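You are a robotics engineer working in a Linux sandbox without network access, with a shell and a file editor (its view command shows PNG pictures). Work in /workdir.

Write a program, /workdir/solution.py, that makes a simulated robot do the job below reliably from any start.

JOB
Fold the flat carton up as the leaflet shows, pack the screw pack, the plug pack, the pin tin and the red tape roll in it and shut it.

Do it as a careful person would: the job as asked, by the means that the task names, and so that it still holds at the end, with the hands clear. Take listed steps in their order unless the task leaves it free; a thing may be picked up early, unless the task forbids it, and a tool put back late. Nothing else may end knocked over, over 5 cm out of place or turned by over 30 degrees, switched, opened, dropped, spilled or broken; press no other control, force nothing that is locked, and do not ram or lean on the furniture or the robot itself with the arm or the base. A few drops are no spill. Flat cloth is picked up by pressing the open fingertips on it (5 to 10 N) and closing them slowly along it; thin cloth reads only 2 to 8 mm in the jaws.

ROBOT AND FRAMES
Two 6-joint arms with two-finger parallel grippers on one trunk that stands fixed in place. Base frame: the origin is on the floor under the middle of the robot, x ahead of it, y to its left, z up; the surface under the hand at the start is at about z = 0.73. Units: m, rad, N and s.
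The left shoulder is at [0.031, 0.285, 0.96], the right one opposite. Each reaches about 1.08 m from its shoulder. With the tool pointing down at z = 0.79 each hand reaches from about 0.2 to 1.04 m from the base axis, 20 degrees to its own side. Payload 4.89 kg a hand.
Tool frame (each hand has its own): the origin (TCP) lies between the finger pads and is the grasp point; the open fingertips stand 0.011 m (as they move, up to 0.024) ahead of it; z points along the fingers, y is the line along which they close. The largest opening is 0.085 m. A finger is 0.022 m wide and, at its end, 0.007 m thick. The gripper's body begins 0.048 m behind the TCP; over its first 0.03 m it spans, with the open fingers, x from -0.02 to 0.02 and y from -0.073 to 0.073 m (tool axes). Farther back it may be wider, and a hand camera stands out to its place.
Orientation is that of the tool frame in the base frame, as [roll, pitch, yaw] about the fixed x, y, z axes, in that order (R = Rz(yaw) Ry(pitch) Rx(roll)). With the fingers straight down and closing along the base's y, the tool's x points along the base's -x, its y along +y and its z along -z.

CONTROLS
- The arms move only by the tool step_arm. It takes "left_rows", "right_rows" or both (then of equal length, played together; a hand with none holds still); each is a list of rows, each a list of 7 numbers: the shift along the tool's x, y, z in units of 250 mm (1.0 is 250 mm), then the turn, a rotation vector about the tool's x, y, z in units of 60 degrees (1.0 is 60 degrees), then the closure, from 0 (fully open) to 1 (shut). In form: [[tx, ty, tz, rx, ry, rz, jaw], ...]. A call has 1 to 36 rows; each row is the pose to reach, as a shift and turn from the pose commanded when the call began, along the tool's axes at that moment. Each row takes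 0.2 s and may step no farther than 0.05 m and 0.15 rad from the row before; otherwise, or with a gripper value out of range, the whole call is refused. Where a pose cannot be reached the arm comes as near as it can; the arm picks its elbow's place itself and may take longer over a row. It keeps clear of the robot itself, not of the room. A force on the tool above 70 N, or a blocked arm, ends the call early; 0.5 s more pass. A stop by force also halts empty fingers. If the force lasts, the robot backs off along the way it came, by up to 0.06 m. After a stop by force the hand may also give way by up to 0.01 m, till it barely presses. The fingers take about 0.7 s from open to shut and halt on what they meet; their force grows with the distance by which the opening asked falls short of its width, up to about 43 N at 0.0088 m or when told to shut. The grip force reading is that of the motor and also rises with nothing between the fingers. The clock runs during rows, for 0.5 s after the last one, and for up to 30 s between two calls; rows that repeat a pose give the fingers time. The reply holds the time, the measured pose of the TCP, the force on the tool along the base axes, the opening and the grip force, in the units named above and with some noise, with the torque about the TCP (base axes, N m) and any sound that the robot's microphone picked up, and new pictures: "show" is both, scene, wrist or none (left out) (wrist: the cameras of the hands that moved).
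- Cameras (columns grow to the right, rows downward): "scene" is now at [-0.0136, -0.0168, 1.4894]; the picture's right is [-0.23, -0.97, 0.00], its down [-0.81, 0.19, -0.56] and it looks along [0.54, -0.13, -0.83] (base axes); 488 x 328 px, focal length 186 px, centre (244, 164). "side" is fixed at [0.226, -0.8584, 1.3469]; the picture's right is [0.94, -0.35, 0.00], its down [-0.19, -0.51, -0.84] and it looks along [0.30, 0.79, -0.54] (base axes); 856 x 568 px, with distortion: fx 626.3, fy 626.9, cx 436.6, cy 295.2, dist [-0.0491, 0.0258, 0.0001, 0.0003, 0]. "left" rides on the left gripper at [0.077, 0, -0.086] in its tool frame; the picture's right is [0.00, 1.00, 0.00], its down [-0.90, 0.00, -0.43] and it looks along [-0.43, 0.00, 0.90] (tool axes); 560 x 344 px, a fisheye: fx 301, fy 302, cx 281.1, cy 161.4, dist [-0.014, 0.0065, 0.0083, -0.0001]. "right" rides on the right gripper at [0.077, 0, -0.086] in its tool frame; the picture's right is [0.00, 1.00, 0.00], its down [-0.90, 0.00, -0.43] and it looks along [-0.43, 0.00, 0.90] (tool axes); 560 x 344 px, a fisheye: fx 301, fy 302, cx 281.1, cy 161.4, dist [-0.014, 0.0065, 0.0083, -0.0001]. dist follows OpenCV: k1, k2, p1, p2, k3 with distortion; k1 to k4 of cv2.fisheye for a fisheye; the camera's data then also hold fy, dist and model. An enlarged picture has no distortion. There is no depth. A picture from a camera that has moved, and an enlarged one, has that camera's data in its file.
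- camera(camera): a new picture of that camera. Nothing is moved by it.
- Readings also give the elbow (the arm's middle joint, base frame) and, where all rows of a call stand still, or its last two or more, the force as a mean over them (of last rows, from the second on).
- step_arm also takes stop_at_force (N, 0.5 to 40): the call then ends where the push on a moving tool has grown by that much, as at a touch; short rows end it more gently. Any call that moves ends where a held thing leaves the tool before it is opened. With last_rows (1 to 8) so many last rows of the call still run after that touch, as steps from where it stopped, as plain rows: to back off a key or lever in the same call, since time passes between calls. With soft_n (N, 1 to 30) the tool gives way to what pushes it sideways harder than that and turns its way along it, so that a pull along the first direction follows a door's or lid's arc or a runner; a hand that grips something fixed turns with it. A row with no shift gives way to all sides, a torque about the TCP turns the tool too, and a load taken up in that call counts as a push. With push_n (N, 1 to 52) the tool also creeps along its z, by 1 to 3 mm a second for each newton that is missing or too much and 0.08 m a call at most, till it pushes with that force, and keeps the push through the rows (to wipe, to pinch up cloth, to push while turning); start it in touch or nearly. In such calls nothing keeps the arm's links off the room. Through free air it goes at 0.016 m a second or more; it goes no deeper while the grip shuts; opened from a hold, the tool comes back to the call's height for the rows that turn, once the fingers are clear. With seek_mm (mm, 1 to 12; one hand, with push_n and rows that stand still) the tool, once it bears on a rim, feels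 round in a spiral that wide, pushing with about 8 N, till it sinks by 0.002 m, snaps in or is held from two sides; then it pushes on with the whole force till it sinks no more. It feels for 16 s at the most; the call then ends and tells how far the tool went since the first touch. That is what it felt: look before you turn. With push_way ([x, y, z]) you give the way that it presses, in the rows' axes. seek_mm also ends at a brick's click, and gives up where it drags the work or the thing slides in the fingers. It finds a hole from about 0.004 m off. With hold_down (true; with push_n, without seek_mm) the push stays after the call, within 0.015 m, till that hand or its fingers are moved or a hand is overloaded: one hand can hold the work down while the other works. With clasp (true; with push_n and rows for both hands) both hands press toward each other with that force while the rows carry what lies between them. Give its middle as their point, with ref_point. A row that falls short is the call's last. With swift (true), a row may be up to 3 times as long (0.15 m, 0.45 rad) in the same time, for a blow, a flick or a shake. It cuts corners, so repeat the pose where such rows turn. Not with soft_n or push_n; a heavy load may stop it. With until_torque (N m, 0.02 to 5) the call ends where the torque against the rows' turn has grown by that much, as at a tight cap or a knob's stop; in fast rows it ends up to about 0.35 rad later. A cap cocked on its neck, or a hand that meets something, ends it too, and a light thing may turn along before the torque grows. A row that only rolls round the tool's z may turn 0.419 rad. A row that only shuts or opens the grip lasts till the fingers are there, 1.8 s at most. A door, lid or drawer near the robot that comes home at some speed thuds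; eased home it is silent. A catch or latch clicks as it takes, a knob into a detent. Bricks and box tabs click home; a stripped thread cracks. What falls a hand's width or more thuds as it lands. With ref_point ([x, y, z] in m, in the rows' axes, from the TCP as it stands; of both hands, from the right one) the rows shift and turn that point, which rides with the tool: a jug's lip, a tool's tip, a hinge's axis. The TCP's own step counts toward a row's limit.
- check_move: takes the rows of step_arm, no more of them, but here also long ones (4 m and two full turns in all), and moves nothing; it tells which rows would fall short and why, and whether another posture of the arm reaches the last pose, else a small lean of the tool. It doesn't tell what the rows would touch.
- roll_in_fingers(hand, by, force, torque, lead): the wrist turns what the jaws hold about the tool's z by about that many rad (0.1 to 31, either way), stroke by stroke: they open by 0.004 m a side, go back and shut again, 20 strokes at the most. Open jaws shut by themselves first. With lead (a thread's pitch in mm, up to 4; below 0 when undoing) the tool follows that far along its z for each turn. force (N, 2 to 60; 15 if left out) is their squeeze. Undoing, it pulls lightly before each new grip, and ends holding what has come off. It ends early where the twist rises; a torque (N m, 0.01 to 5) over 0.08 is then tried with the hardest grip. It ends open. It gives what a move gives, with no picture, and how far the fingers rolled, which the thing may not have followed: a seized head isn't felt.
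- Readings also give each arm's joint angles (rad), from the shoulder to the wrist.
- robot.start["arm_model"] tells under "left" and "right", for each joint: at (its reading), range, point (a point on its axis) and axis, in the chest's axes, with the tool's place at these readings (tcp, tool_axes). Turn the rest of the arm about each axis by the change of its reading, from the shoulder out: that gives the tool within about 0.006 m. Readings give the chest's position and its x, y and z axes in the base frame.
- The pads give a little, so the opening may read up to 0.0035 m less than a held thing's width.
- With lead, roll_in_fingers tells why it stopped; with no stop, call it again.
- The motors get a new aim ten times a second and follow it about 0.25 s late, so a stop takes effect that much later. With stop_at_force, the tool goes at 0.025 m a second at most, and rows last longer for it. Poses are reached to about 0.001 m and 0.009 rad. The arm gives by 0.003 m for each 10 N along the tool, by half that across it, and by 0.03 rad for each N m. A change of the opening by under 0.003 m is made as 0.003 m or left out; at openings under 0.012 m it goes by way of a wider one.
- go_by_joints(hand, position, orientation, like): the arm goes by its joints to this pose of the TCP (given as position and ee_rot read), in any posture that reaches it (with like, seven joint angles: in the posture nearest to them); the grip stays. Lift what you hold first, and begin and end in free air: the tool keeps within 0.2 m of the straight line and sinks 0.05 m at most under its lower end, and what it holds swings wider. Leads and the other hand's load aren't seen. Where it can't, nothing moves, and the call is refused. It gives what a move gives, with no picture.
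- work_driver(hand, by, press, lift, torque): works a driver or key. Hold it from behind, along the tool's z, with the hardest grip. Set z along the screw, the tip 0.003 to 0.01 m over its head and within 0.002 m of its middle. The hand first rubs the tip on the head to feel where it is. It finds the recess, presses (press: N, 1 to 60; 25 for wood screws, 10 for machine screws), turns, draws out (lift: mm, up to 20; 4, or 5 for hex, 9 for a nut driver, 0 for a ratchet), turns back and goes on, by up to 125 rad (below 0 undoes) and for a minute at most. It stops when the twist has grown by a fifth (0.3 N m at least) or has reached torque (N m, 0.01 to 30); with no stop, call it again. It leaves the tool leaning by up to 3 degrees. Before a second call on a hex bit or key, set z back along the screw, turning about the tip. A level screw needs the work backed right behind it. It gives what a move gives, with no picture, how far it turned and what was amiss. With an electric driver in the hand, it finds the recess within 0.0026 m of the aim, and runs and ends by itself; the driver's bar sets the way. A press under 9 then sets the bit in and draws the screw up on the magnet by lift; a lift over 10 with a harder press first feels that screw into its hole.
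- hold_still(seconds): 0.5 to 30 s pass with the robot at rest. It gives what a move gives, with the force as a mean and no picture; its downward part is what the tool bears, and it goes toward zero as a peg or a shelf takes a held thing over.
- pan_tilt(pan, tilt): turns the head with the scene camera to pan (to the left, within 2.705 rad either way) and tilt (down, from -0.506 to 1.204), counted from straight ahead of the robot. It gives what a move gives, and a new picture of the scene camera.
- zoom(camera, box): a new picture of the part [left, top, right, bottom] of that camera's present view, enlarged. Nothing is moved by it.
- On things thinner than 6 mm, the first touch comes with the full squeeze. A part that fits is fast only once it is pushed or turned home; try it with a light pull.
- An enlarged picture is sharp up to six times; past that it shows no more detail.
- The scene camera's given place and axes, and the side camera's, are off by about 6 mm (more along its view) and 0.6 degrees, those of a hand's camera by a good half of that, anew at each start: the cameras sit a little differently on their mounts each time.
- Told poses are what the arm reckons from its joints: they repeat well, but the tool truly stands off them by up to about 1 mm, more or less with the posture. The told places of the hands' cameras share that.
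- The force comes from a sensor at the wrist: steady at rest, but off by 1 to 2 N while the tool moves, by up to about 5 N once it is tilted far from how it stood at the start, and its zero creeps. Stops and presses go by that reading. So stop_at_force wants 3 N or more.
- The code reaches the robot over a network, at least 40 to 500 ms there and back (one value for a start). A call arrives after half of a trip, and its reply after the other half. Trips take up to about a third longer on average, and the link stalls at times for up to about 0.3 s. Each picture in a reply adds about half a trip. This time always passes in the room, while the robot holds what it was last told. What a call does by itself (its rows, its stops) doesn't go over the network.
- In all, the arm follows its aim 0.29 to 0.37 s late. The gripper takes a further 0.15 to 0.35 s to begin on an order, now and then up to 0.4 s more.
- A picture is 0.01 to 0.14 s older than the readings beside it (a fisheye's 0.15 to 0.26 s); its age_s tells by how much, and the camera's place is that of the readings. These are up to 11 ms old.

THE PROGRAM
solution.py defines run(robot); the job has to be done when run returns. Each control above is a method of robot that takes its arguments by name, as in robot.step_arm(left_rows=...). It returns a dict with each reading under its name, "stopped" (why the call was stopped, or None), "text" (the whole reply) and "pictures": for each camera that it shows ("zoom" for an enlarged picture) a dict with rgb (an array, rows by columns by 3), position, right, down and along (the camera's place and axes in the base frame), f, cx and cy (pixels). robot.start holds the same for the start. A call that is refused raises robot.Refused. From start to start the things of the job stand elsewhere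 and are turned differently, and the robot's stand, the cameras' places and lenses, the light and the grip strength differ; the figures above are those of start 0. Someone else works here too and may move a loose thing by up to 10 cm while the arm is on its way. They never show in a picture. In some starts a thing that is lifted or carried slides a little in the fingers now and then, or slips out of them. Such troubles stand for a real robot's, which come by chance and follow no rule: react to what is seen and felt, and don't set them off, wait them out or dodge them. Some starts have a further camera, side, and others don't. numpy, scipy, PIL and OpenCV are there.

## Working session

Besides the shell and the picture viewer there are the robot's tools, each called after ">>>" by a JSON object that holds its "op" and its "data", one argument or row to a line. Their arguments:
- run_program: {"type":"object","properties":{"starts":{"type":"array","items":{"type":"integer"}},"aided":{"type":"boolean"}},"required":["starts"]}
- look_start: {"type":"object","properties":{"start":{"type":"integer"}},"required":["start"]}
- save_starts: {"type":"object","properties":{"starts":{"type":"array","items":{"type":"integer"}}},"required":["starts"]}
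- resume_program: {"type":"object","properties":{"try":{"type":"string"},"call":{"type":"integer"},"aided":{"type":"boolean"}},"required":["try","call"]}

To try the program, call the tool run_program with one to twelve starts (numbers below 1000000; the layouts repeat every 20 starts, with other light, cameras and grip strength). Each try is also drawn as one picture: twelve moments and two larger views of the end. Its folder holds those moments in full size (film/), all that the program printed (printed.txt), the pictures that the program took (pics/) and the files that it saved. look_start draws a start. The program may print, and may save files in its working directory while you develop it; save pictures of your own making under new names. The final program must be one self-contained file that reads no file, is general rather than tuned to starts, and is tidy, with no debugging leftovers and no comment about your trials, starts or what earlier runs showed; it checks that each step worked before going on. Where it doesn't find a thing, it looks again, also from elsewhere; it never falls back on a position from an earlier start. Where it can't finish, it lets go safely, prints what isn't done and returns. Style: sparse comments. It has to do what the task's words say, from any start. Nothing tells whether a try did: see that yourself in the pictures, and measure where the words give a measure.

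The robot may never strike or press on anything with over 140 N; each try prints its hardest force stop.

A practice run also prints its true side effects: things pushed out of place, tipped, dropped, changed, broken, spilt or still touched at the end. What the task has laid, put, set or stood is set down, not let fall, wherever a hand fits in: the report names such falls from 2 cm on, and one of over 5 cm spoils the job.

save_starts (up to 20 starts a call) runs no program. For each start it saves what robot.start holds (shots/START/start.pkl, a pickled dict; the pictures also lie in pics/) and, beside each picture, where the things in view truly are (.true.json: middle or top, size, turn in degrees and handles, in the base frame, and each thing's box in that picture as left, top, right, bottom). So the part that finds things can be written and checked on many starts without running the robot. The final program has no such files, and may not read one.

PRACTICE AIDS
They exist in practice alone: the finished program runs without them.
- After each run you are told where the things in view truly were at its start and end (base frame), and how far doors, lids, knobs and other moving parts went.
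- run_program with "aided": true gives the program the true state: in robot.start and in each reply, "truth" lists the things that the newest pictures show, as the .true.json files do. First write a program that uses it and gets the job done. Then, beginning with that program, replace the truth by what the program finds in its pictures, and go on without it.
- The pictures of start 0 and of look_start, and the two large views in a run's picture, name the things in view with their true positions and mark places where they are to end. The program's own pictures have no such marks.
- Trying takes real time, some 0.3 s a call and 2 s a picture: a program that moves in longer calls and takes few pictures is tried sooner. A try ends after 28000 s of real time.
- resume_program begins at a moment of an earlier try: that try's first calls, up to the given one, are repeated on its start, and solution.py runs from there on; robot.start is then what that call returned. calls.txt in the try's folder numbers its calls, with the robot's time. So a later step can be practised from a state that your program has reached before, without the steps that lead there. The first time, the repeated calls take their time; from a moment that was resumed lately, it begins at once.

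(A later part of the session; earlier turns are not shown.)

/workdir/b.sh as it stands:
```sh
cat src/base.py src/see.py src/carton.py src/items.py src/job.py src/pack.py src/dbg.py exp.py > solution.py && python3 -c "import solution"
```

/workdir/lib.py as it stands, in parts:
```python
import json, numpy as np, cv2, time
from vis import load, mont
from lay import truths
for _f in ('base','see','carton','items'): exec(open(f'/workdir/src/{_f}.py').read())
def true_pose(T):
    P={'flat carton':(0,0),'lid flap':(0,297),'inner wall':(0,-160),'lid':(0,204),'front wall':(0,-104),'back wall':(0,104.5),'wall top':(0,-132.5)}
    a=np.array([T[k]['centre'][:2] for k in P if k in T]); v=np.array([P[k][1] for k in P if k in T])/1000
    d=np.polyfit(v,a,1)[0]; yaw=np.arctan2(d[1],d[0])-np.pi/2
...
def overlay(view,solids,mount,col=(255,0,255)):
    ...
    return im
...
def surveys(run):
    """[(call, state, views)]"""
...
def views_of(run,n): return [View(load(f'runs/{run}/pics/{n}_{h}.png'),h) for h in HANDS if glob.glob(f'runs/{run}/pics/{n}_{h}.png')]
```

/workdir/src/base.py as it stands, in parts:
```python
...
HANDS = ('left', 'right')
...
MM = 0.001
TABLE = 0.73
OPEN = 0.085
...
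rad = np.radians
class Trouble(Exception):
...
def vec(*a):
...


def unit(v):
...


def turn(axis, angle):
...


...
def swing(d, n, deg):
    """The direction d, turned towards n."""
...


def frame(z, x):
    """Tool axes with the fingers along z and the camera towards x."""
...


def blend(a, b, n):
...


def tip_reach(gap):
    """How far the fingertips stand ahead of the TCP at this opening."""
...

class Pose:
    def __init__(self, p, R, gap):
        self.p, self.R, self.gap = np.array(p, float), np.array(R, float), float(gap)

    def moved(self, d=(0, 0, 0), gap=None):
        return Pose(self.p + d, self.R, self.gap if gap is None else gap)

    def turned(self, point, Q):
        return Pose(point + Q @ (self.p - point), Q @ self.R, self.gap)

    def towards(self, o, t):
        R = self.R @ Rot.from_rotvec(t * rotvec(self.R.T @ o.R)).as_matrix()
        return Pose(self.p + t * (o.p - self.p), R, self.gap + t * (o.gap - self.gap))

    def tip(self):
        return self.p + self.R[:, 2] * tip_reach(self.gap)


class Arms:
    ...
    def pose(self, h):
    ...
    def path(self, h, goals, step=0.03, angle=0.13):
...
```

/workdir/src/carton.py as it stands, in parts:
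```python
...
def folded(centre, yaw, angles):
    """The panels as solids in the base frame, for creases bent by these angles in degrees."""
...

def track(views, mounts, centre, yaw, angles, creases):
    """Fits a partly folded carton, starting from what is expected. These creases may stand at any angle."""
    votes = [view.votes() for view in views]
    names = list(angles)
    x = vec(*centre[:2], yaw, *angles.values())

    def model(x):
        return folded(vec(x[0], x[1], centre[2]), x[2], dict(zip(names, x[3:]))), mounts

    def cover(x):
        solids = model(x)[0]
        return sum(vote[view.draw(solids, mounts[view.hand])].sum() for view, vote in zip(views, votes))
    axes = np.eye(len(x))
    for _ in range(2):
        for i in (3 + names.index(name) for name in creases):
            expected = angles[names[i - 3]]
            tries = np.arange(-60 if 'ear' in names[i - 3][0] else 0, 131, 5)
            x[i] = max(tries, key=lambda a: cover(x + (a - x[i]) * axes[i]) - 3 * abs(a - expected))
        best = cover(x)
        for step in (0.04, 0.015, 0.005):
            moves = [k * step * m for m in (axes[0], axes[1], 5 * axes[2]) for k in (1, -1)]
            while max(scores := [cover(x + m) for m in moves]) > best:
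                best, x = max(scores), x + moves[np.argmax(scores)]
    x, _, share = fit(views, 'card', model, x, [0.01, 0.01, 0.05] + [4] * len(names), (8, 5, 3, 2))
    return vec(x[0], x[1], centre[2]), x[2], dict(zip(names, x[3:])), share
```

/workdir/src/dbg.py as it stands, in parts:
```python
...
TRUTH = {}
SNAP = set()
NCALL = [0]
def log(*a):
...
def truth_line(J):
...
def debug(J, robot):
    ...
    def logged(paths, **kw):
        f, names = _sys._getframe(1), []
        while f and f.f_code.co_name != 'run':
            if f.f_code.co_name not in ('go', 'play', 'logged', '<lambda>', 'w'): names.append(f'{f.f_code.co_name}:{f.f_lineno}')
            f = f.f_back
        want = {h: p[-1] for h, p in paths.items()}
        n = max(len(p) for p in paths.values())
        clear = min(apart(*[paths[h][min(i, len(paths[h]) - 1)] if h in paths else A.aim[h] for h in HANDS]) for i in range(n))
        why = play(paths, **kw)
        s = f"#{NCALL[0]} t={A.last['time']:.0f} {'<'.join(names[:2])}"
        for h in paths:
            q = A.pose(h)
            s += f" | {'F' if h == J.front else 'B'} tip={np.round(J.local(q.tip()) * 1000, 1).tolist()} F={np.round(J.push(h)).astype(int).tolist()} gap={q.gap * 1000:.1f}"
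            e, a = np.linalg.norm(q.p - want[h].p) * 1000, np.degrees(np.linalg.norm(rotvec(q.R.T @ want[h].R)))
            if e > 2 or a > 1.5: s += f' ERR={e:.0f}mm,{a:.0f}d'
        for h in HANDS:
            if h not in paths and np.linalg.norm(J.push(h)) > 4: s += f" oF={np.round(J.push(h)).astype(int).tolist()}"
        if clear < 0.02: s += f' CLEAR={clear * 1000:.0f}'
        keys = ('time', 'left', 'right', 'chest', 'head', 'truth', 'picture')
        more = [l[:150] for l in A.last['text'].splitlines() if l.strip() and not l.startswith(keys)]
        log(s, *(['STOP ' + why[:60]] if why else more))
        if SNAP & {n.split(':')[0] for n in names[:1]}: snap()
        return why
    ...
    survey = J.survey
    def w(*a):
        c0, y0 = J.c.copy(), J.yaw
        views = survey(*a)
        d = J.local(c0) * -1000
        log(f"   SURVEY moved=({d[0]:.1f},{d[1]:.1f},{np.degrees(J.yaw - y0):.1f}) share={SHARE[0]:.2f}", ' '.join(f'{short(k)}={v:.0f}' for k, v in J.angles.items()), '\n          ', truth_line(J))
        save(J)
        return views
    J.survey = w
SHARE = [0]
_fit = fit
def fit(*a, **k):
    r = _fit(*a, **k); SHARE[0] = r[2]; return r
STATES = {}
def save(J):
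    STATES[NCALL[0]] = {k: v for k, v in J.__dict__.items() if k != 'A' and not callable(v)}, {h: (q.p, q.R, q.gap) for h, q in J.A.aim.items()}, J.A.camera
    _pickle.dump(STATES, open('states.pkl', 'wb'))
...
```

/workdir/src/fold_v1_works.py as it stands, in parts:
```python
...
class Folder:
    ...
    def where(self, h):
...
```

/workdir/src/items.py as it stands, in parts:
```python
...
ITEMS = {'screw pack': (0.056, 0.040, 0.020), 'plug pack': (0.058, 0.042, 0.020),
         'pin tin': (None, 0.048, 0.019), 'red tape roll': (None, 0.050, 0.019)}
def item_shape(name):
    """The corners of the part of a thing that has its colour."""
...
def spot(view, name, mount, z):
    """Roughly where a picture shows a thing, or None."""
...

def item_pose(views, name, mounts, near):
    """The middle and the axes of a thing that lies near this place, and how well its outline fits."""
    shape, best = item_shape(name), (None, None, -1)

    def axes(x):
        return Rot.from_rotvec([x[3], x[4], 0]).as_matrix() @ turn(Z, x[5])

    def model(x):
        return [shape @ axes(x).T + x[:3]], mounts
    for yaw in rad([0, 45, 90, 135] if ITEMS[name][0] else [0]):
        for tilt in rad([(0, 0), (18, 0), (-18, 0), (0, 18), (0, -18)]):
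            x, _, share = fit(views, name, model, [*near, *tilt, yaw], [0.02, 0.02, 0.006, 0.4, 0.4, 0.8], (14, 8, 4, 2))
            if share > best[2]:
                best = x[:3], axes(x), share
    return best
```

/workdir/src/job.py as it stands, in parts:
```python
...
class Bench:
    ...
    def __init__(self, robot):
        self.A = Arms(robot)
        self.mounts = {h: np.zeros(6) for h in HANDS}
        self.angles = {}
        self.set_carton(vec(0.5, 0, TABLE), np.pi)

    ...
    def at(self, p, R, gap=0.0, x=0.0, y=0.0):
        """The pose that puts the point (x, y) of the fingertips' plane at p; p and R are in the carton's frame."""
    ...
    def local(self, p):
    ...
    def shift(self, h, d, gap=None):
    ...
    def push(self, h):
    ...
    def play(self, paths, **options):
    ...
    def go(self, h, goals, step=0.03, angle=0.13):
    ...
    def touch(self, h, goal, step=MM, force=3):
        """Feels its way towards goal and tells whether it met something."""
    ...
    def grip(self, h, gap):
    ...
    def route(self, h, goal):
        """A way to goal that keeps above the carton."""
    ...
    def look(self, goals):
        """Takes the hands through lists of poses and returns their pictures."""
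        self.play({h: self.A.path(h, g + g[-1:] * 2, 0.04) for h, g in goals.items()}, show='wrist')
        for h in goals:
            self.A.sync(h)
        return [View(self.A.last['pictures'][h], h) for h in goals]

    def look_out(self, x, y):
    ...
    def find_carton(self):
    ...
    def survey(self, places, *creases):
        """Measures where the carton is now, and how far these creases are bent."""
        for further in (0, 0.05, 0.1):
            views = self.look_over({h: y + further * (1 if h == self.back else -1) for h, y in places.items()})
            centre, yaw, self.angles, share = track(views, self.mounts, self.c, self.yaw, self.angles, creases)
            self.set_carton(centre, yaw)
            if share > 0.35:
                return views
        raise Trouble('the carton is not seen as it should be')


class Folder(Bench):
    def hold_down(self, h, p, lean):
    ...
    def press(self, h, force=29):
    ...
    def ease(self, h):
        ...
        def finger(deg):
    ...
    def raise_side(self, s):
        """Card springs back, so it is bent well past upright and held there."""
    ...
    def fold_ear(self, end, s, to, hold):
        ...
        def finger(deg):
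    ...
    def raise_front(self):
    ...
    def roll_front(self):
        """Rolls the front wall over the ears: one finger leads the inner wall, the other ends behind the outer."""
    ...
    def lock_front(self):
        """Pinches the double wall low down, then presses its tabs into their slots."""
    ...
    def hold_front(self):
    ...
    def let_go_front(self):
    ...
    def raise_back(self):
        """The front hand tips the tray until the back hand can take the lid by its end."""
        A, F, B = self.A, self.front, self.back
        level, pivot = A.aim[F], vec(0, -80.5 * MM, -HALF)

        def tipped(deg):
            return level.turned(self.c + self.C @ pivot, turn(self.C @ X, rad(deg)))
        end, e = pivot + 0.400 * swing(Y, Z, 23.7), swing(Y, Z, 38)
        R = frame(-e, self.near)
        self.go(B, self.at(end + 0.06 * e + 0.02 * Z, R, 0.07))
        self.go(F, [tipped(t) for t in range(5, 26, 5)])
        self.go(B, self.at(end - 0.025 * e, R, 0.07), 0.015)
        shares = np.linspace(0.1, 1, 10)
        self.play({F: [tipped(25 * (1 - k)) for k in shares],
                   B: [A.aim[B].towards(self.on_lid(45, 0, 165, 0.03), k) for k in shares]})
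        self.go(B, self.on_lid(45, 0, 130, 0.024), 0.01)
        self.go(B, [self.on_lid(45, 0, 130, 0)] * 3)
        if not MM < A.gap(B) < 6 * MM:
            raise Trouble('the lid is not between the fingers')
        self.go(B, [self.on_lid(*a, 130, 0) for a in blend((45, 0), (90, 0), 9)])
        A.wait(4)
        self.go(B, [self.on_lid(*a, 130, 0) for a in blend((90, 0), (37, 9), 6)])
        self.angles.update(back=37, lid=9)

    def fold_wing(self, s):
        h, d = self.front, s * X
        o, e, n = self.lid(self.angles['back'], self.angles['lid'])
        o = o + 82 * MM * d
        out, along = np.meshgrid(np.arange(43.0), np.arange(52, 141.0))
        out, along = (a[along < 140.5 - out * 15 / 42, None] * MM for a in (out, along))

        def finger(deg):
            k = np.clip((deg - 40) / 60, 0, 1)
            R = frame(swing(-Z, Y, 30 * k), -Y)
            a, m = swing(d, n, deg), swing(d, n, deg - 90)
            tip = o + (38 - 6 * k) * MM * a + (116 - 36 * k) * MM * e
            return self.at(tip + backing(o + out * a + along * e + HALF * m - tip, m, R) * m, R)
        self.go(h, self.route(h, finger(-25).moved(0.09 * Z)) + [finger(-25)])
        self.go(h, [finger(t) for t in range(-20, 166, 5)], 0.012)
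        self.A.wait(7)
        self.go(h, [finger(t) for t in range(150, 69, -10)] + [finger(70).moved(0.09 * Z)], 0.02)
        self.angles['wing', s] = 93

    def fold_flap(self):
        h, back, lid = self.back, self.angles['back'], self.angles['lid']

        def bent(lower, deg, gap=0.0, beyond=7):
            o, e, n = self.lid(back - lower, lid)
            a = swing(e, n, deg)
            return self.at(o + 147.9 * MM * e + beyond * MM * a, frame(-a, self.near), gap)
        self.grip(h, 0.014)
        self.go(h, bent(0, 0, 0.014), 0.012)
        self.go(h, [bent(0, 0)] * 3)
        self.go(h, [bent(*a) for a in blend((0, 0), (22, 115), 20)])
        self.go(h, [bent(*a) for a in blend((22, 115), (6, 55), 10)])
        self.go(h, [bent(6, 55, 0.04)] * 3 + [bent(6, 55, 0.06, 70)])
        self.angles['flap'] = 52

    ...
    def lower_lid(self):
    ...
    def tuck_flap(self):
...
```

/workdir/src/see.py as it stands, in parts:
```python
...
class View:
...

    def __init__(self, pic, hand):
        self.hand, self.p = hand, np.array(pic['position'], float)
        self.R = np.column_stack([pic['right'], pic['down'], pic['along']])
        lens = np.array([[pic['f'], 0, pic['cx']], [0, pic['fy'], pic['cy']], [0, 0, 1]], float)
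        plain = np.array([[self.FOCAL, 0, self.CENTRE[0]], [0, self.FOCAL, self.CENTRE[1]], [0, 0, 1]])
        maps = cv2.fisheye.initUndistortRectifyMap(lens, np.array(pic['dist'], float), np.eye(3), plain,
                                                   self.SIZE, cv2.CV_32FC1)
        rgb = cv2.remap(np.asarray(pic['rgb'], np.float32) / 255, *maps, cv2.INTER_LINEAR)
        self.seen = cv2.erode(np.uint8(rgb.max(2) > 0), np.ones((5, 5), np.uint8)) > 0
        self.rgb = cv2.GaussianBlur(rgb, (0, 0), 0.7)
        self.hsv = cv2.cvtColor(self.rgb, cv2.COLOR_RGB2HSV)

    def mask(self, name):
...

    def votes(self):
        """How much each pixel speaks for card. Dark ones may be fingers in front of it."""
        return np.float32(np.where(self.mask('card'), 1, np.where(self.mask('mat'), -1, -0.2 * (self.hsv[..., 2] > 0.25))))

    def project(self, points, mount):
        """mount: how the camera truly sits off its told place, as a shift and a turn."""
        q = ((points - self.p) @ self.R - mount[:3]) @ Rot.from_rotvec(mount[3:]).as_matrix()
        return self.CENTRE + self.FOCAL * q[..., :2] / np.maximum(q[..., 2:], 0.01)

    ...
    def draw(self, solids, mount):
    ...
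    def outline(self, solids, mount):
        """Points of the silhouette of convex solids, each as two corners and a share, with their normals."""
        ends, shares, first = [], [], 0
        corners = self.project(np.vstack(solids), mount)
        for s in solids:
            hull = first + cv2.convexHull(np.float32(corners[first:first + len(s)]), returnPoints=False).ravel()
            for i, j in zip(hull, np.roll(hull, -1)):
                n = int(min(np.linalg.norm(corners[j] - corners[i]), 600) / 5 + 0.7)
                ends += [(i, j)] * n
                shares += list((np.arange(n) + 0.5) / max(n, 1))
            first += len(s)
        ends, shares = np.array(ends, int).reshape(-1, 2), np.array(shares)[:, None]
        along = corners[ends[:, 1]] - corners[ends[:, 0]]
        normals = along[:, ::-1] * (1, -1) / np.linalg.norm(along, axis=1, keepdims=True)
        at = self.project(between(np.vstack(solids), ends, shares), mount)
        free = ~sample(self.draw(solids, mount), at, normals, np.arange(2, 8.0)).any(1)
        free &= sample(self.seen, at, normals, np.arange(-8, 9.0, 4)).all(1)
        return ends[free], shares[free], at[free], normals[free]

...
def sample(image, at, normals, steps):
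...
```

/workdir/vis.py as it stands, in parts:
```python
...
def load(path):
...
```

View /workdir/pics/m.png

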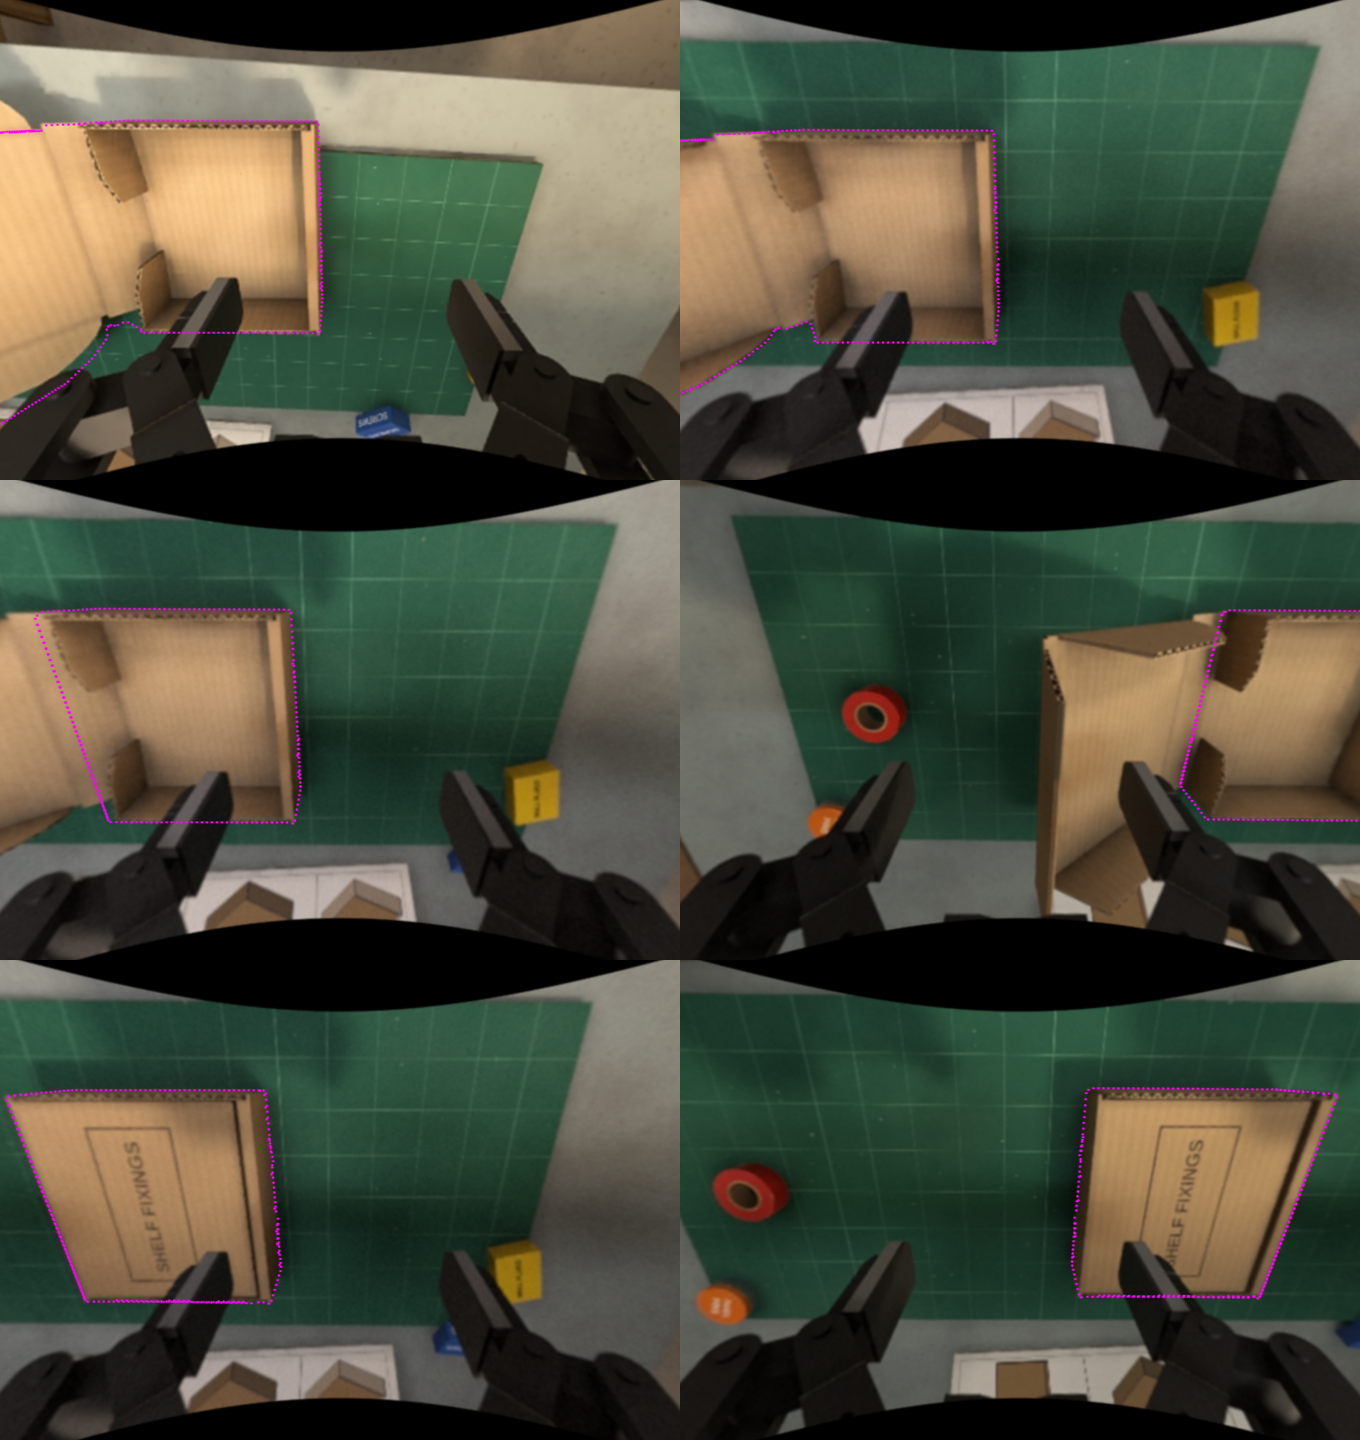

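```bash
cd /workdir && cat > t6.py <<'E'
from lib import *
run='041_start1'; S,nums=surveys(run)
st=S[sorted(S)[7]][0]; v=views_of(run,nums[7])[0]
vo=v.votes(); A=dict(st['angles']); A.pop('flap',0); A.pop(('wing',1),0); A.pop(('wing',-1),0)
for b in range(20,70,5):
    A['back']=b; A['lid']=9; print(b,int(vo[v.draw(folded(st['c'],st['yaw'],A),st['mounts'][v.hand])].sum()),end='; ')
A['back']=37
im=overlay(v,folded(st['c'],st['yaw'],A),st['mounts'][v.hand])
cv2.imwrite('pics/m.png',np.hstack([im[:,:,::-1],np.repeat(np.uint8(128+127*vo)[...,None],3,2)]))
print(v.hsv[200:300:20,20],v.rgb[200:300:20,20]*255)
E
python3 t6.py
```

```text
20 84363; 25 85556; 30 86719; 35 87852; 40 87777; 45 87667; 50 88072; 55 88692; 60 88840; 65 88492; [[33.22804     0.45049274  0.95873535]
 [33.756065    0.4426363   0.98245054]
 [33.585346    0.4586634   0.96573025]
 [33.66588     0.45039403  0.97197247]
 [33.095917    0.45200735  0.961819  ]] [[244.47751 195.3352  134.34216]
 [250.52489 202.02112 139.63347]
 [246.26122 196.5352  133.3102 ]
 [247.85298 198.8577  136.22147]
 [245.26384 195.5536  134.40277]]
```

View /workdir/pics/m.png

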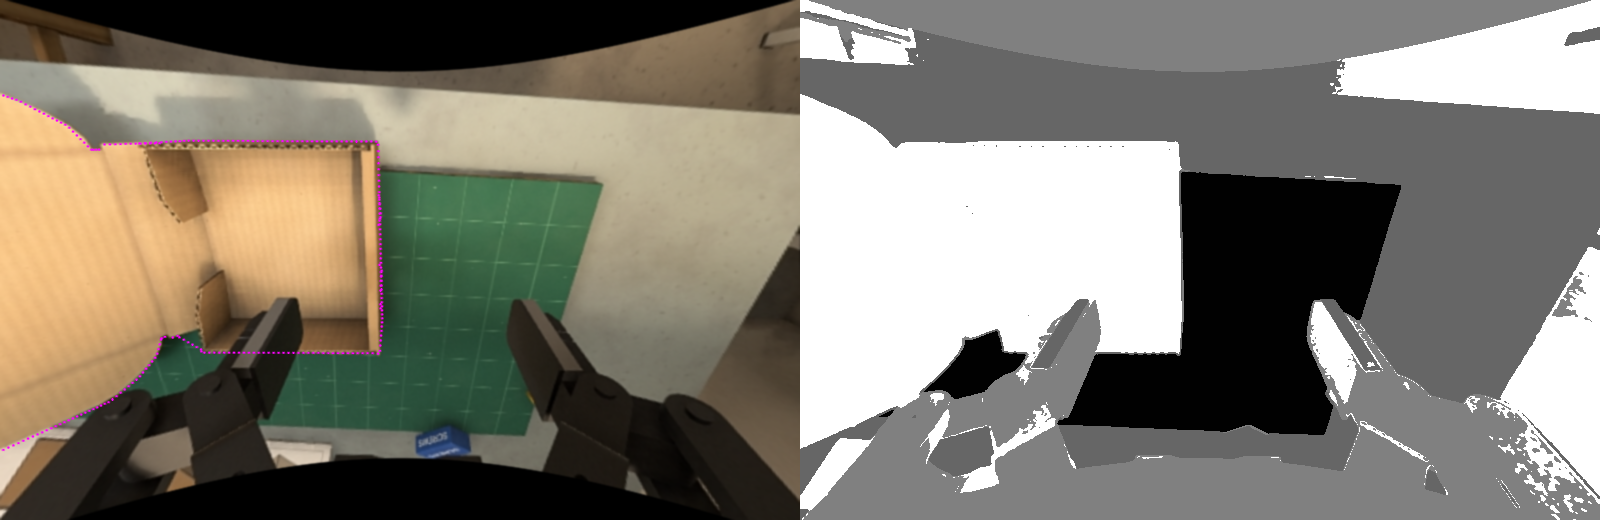

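```bash
cd /workdir && python3 - <<'E'
s=open('src/base.py').read()
s=s.replace('''class Pose:''','''def hand_boxes(gap):
    """The hand as boxes in the tool's frame, each a middle and half its size: fingers, links, body, camera."""
    w, boxes = gap / 2 / MM, []
    for s in (1, -1):
        boxes += [((0, s * (w + 4.5), (tip_reach(gap) / MM - 27) / 2), (11, 4.5, (tip_reach(gap) / MM + 27) / 2)),
                  ((0, s * (w + 7), -34), (18, 14, 14))]
    boxes += [((0, 0, -63), (20, 45 + 0.66 * w, 15)), ((0, 0, -170), (42, 42, 92)), ((55, 0, -95), (45, 25, 25))]
    return np.array(boxes) * MM


class Pose:''')
open('src/base.py','w').write(s)
s=open('src/see.py').read()
s=s.replace("def __init__(self, pic, hand):","def __init__(self, pic, hand, pose):")
s=s.replace('''        self.seen = cv2.erode(np.uint8(rgb.max(2) > 0), np.ones((5, 5), np.uint8)) > 0
''','''        signs = np.array([(x, y, z) for x in (-1, 1) for y in (-1, 1) for z in (-1, 1)])
        own = [(middle + signs * half) @ pose.R.T + pose.p for middle, half in hand_boxes(pose.gap)[:5]]
        own = cv2.dilate(np.uint8(self.draw(own, np.zeros(6))), np.ones((21, 21), np.uint8))
        self.seen = (cv2.erode(np.uint8(rgb.max(2) > 0), np.ones((5, 5), np.uint8)) > 0) & (own == 0)
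''')
a=s.index('    def votes'); b=s.index('    def project')
s=s[:a]+'''    def votes(self, expected=None):
        """How much each pixel speaks for card. Dark ones may be the other hand in front of it."""
        card = self.mask('card')
        if expected is not None:
            labels = cv2.connectedComponents(cv2.morphologyEx(np.uint8(card), cv2.MORPH_OPEN, np.ones((3, 3), np.uint8)))[1]
            card &= (np.bincount(labels[expected], minlength=labels.max() + 1) > 200)[labels] & (labels > 0)
        return np.float32(np.where(card, 1, np.where(self.mask('mat'), -1, -0.5 * (self.hsv[..., 2] > 0.25))) * self.seen)

'''+s[b:]
s=s.replace("free &= sample(self.seen, at, normals, np.arange(-8, 9.0, 4)).all(1)","free &= sample(self.seen, at, normals, np.arange(-4, 5.0, 4)).all(1)")
open('src/see.py','w').write(s)
s=open('src/carton.py').read()
s=s.replace("    votes = [view.votes() for view in views]\n","    votes = [view.votes(view.draw(folded(centre, yaw, angles), mounts[view.hand])) for view in views]\n")
open('src/carton.py','w').write(s)
s=open('src/job.py').read()
s=s.replace("View(self.A.last['pictures'][h], h)","View(self.A.last['pictures'][h], h, self.A.aim[h])")
open('src/job.py','w').write(s)
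E
cat >> lib.py <<'E'
_View=View
def View(pic,h,gap=0.085):
    axes=np.column_stack([[0,1,0],unit(vec(-0.902,0,-0.4315)),unit(vec(-0.4315,0,0.902))])
    R=np.column_stack([pic['right'],pic['down'],pic['along']])@axes.T
    return _View(pic,h,Pose(pic['position']-R@vec(.077,0,-.086),R,gap))
E
cat > t6.py <<'E'
from lib import *
ims=[]
for s,h in ((1,'left'),(18,'left'),(13,'right'),(4,'right')):
    v=View(load(f'runs/039_start{s}/pics/004_{h}.png'),h); im=np.uint8(v.rgb*255); 
    cv2.drawContours(im,cv2.findContours(np.uint8(v.seen),cv2.RETR_LIST,cv2.CHAIN_APPROX_NONE)[0],-1,(255,0,255)); ims.append(im[220:])
cv2.imwrite('pics/m.png',np.vstack([np.hstack(ims[:2]),np.hstack(ims[2:])])[:,:,::-1])
run='041_start1'; S,nums=surveys(run)
st=S[sorted(S)[7]][0]; v=views_of(run,nums[7])[0]
A=dict(st['angles']); A.pop('flap',0); A.pop(('wing',1),0); A.pop(('wing',-1),0); A.update(back=37,lid=9)
vo=v.votes(v.draw(folded(st['c'],st['yaw'],A),st['mounts'][v.hand]))
for b in range(20,70,5):
    A['back']=b; A['lid']=9; print(b,int(vo[v.draw(folded(st['c'],st['yaw'],A),st['mounts'][v.hand])].sum()),end='; ')
E
python3 t6.py
```

```text
20 81075; 25 82167; 30 82872; 35 83087; 40 83019; 45 83000; 50 83028; 55 83057; 60 83004; 65 82826; 
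```

View /workdir/pics/m.png

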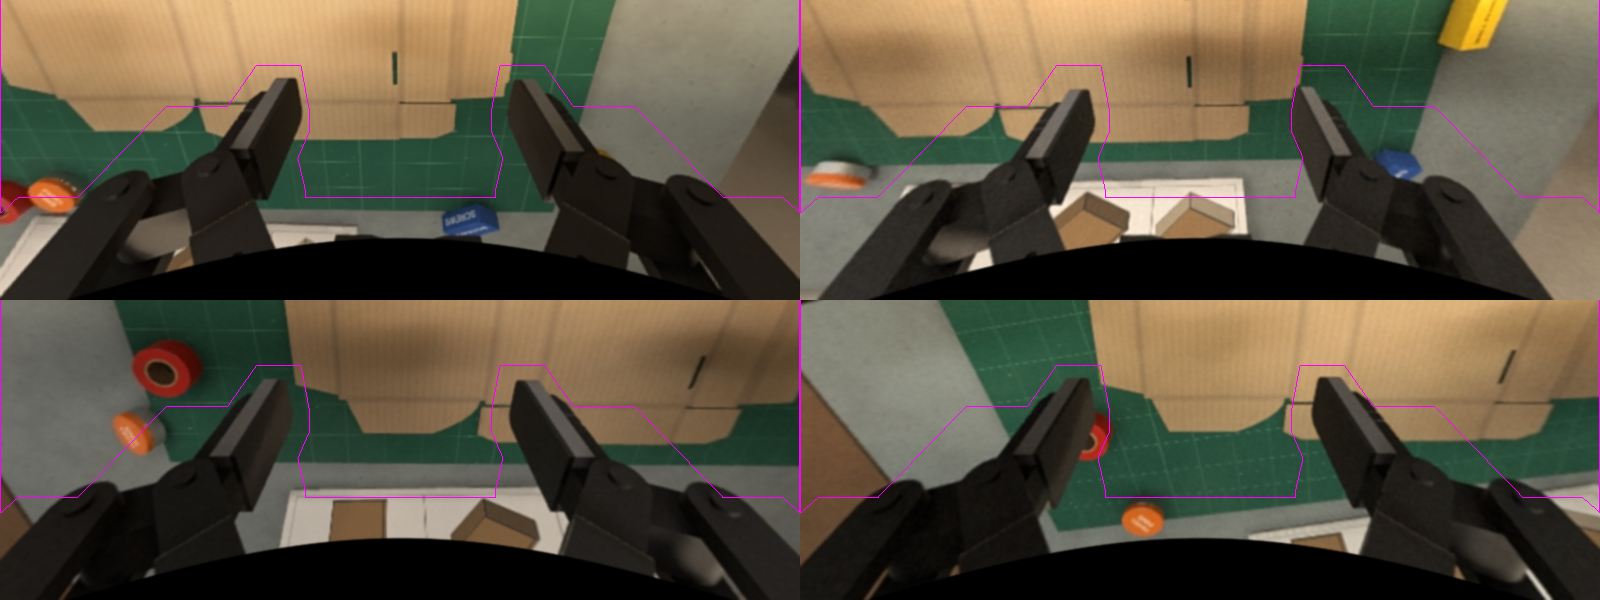

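```bash
cd /workdir && python3 - <<'E'
s=open('src/base.py').read()
s=s.replace("((0, s * (w + 7), -34), (18, 14, 14))]","((0, s * (w + 7), -37), (13, 14, 11))]")
open('src/base.py','w').write(s)
s=open('src/carton.py').read()
s=s.replace('''def track(views, mounts, centre, yaw, angles, creases):
    """Fits a partly folded carton, starting from what is expected. These creases may stand at any angle."""''','''def track(views, mounts, centre, yaw, angles, firm, creases):
    """Fits a partly folded carton, starting from what is expected.

    The firm creases keep their angles; those in creases may stand at any."""''')
s=s.replace("    names = list(angles)\n    x = vec(*centre[:2], yaw, *angles.values())","    names = [name for name in angles if name not in firm]\n    x = vec(*centre[:2], yaw, *(angles[name] for name in names))")
s=s.replace("x[2], dict(zip(names, x[3:]))), mounts","x[2], angles | dict(zip(names, x[3:]))), mounts").replace("x[2], dict(zip(names, x[3:])), share","x[2], angles | dict(zip(names, x[3:])), share")
open('src/carton.py','w').write(s)
s=open('src/job.py').read()
s=s.replace("        self.angles = {}\n","        self.angles, self.firm = {}, set()\n")
s=s.replace("self.yaw, self.angles, creases)","self.yaw, self.angles, self.firm, creases)")
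s=s.replace("R = frame(swing(-Z, Y, 30 * k), -Y)","R = frame(swing(-Z, Y, 14 + 16 * k), -Y)")
s=s.replace("self.route(h, finger(-25).moved(0.09 * Z)) + [finger(-25)])\n        self.go(h, [finger(t) for t in range(-20, 166, 5)], 0.012)","self.route(h, finger(-18).moved(0.09 * Z)) + [finger(-18)])\n        self.go(h, [finger(t) for t in range(-15, 166, 5)], 0.012)")
s=s.replace("blend((90, 0), (37, 9), 6)])\n        self.angles.update(back=37, lid=9)","blend((90, 0), (38, 8), 6)])\n        self.angles.update(back=38, lid=8)")
s=s.replace("self.angles['flap'] = 52","self.angles['flap'] = 55")
open('src/job.py','w').write(s)
s=open('src/items.py').read()
a=s.index('def item_pose')
s=s[:a]+'''def item_pose(views, name, mounts, near):
    """The middle and the axes of a thing that lies near this place, and how well its outline fits."""
    shape, best = item_shape(name), (None, None, -1)

    def axes(x):
        return Rot.from_rotvec([x[3], x[4], 0]).as_matrix() @ turn(Z, x[5])

    def model(x):
        return [shape @ axes(x).T + x[:3]], mounts
    for yaw in rad([0, 45, 90, 135] if ITEMS[name][0] else [0]):
        for tilt in rad([(0, 0), (18, 0), (-18, 0), (0, 18), (0, -18)]):
            x, _, share = fit(views, name, model, [*near, *tilt, yaw], [0.02, 0.02, 0.006, 0.4, 0.4, 0.8], (14, 8, 4, 2))
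            if share > best[2]:
                best = x[:3], axes(x), share
    return best


def clearance(pose, points):
    """How far the hand stays from these points."""
    boxes = hand_boxes(pose.gap)
    beyond = np.abs(((points - pose.p) @ pose.R)[:, None] - boxes[:, 0]) - boxes[:, 1]
    return (np.linalg.norm(beyond.clip(0), axis=2) + beyond.max(2).clip(None, 0)).min()


def filled(solid):
    """Points all over a convex solid."""
    shares = np.linspace(0, 1, 15)[:, None, None, None]
    return (shares * solid[:, None] + (1 - shares) * solid).reshape(-1, 3)
'''
open('src/items.py','w').write(s)
E
cat > src/pack.py <<'E'


class Packer(Folder):
    PLACES = {'screw pack': (-37, -29), 'plug pack': (37, 32), 'pin tin': (-31, 32), 'red tape roll': (31, -29)}

    def __init__(self, robot):
        super().__init__(robot)
        self.sighted = {}

    def note(self, views):
        for view in views:
            for name in ITEMS:
                place = spot(view, name, self.mounts[view.hand], self.c[2] + 0.008)
                if place is not None:
                    self.sighted[name] = place

    def is_inside(self, name):
        return name in self.sighted and (np.abs(self.local(self.sighted[name])[:2]) < (0.068, 0.056)).all()

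    def parked(self, h):
        side = 1 if h == 'left' else -1
        return Pose(vec(0.45, self.c[1] + side * 0.36, TABLE + 0.28), frame(-Z, -X), OPEN)

    def find_item(self, name):
        """Returns the hand that is to take the thing, its middle and its axes."""
        lookouts = iter(self.LOOKOUTS * 2)
        for _ in range(14):
            if name not in self.sighted:
                self.note(self.look_out(*next(lookouts, self.LOOKOUTS[0])))
                continue
            near = self.sighted.pop(name)
            h, other = HANDS if near[1] > self.c[1] else HANDS[::-1]
            self.go(other, self.route(other, self.parked(other)))
            views = []
            for deg in (-40, 40):
                above = Pose(vec(*near[:2], self.c[2] + 0.16), frame(-Z, swing(-X, Y, deg)), OPEN)
                views += self.look({h: [above] if views else self.route(h, above)})
            self.note(views)
            if name in self.sighted and np.linalg.norm(self.sighted[name] - near) < 0.03:
                middle, axes, share = item_pose(views, name, self.mounts, self.sighted[name])
                if share > 0.6:
                    return h, middle, axes
        raise Trouble(f'the {name} was not found')

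    def grasp_for(self, name, middle, axes):
        """The grasp with most room round it. It leans halfway to a thing that lies aslant."""
        length, width, _ = ITEMS[name]
        n = unit(axes[:, 2] + Z)
        solids = folded(self.c, self.yaw, self.angles)
        others = [item_shape(other) + p for other, p in self.sighted.items() if other != name]
        points = np.vstack([filled(s) for s in solids[1:] + others])
        ways = (axes[:, 0], -axes[:, 0]) if length else [swing(-X, Y, deg) for deg in range(-90, 91, 15)]
        poses = [Pose(middle + n * (tip_reach(width) - 4 * MM), frame(-n, x), width + 0.018) for x in ways if x[0] < 0.4]

        def worth(q):
            return min(clearance(q, points), 0.012) - 0.002 * q.R[0, 0] - 0.015 * abs(q.R[2, 1])
        return max(poses, key=worth)

    def take(self, h, name, middle, axes):
        width, grasp = ITEMS[name][1], self.grasp_for(name, middle, axes)
        up = -grasp.R[:, 2]
        above = Pose(grasp.p + 0.05 * up + 0.09 * Z, frame(-Z, -X), grasp.gap)
        view, = self.look({h: [above, grasp.moved(0.05 * up + 0.05 * Z), grasp.moved(0.05 * up)]})
        expected = view.draw([item_shape(name) @ axes.T + middle], self.mounts[h]) & view.seen
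        self.note([view])
        if (view.mask(name) & expected).sum() < 0.55 * expected.sum():
            return False
        self.go(h, grasp.moved(0.028 * up))
        if self.touch(h, grasp, 0.003, 4):
            if (self.A.aim[h].p - grasp.p) @ up > 0.007:
                self.go(h, grasp.moved(0.06 * up))
                return False
            self.go(h, self.A.aim[h].moved(MM * up))
        if abs(self.grip(h, width - 0.006) - width) < 0.004:
            return True
        self.grip(h, grasp.gap)
        self.go(h, grasp.moved(0.06 * up))
        return False

    def carry(self, h, name):
        """Carries the thing low, round the open lid, to above its place. Tells whether it is still held."""
        gap, R = self.A.aim[h].gap, frame(-Z, Y if h == self.back else -Y)
        (x, y, _), (to_x, to_y) = self.local(self.A.aim[h].tip()), vec(*self.PLACES[name]) * MM
        way = [(x, y)]
        if y > 0.08:
            lid_x = (self.c + self.C @ (0.2 * Y))[0]
            side = np.sign(x) if abs(x) > 0.1 else self.sides[int(lid_x > self.mat_x - 0.02)]
            way += [(side * max(abs(x), 0.155), y), (side * 0.155, min(y, 0.25)), (side * 0.155, to_y)]
        poses = [self.at(vec(*p, 0.09), R, gap) for p in way + [(to_x, to_y)]]
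        lifted = [self.A.aim[h].moved(0.03 * Z), self.at(vec(x, y, 0.09), self.upright, gap)]
        why = self.A.play({h: self.A.path(h, lifted + poses, 0.025)}, carrying=True)
        if why and 'left the tool' not in why:
            raise Trouble(why)
        return not why and self.A.gap(h) > gap + 0.002

    def set_down(self, h, name):
        """Lowers the thing until it stands, and only then lets go."""
        self.go(h, self.shift(h, (0.04 - self.local(self.A.aim[h].tip())[2]) * Z))
        self.touch(h, self.shift(h, -0.038 * Z), 0.002)
        self.grip(h, ITEMS[name][1] + 0.01)
        self.go(h, self.shift(h, 0.1 * Z))

    def pack(self, name):
        for _ in range(6):
            h, middle, axes = self.find_item(name)
            if not self.take(h, name, middle, axes):
                continue
            self.sighted.pop(name, None)
            if not self.carry(h, name):
                self.go(h, self.A.aim[h].moved(0.08 * Z))
                continue
            self.set_down(h, name)
            self.note(self.survey({h: 0}))
            if self.is_inside(name):
                return
        raise Trouble(f'the {name} is not in the box')
E
python3 - <<'E'
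s=open('/workdir/src/dbg.py').read()
s=s.replace("        log(s, *(","        if 'mm,' in s and not why and all(np.linalg.norm(J.push(h)) < 7 for h in paths) and max(np.linalg.norm(A.pose(h).p - want[h].p) for h in paths) > 0.005: more = [A.last['text'][:1500]]\n        log(s, *(")
s=s.replace("STATES[NCALL[0]] = {k: v for","STATES[NCALL[0]] = {k: __import__('copy').deepcopy(v) for")
s=s.replace("    J.survey = w\n","""    J.survey = w
    find = J.find_item
    def wf(name):
        h, m, R = find(name); t = TRUTH.get(name)
        log('   ITEM', name, h, np.round(m, 3), f'tilt {np.degrees(np.arccos(R[2, 2])):.0f} share {SHARE[0]:.2f}', t and (np.round((t['centre'] - m) * 1000, 1), t['tilt']))
        return h, m, R
    J.find_item = wf
""")
s+='''def items_line(J):
    return ' '.join(f"{n[:4]}={np.round(J.local(np.array(TRUTH[n]['centre'])) * 1000).astype(int).tolist()},{TRUTH[n]['tilt']}" for n in ITEMS if n in TRUTH)
'''
open('/workdir/src/dbg.py','w').write(s)
E
cat > exp.py <<'E'
@guarded
def run(robot):
    J = Packer(robot); debug(J, robot)
    SNAP.update({'lock_front','fold_flap','lower_lid','tuck_flap','set_down'})
    J.find_carton(); log('found', truth_line(J), SHARE, J.c, J.mat_x)
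    F, B = J.front, J.back
    far, near = J.sides
    J.hold_down(B, 0.025*Y, 32)
    J.survey({F:-0.1})
    for s in J.sides:
        J.raise_side(s); J.survey({F:-0.1}, ('side',s), ('front ear',s)); assert J.angles['side',s]>70
    J.press(B,20)
    for s in J.sides: J.fold_ear('front ear',s,155,0)
    J.ease(B); J.go(B,J.shift(B,0.01*Z)); J.hold_down(B,0.06*Y,32)
    J.survey({F:-0.12}, ('front ear',far), ('front ear',near))
    J.raise_front(); J.survey({F:-0.14},'front'); assert J.angles['front']>20
    J.roll_front(); ok=J.lock_front(); log('click',ok)
    J.ease(B); J.go(B,J.shift(B,0.1*Z))
    J.survey({F:-0.14,B:0.2},'front',('back ear',far),('back ear',near)); assert ok
    tray={'front':89.5,'top':92,'inner':88}|{(k,s):90.3 for k in ('side','front ear') for s in J.sides}
    J.angles.update(tray); J.firm=set(tray)
    J.hold_front()
    for s in J.sides: J.fold_ear('back ear',s,160,5)
    J.survey({B:0.2},('back ear',far),('back ear',near))
    J.raise_back(); J.let_go_front()
    J.survey({F:0})
    for s in J.sides: J.fold_wing(s)
    J.survey({F:0},('wing',far),('wing',near))
    J.hold_front(); J.fold_flap(); J.let_go_front()
    J.note(J.survey({F:-0.1,B:0.28}))
    for n in ITEMS: J.pack(n); log(items_line(J))
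    J.survey({F:-0.1,B:0.28})
    J.lower_lid(); J.tuck_flap()
    J.survey({F:-0.14,B:0.14},'lid')
E
sh b.sh
```

```text
(no output)
```

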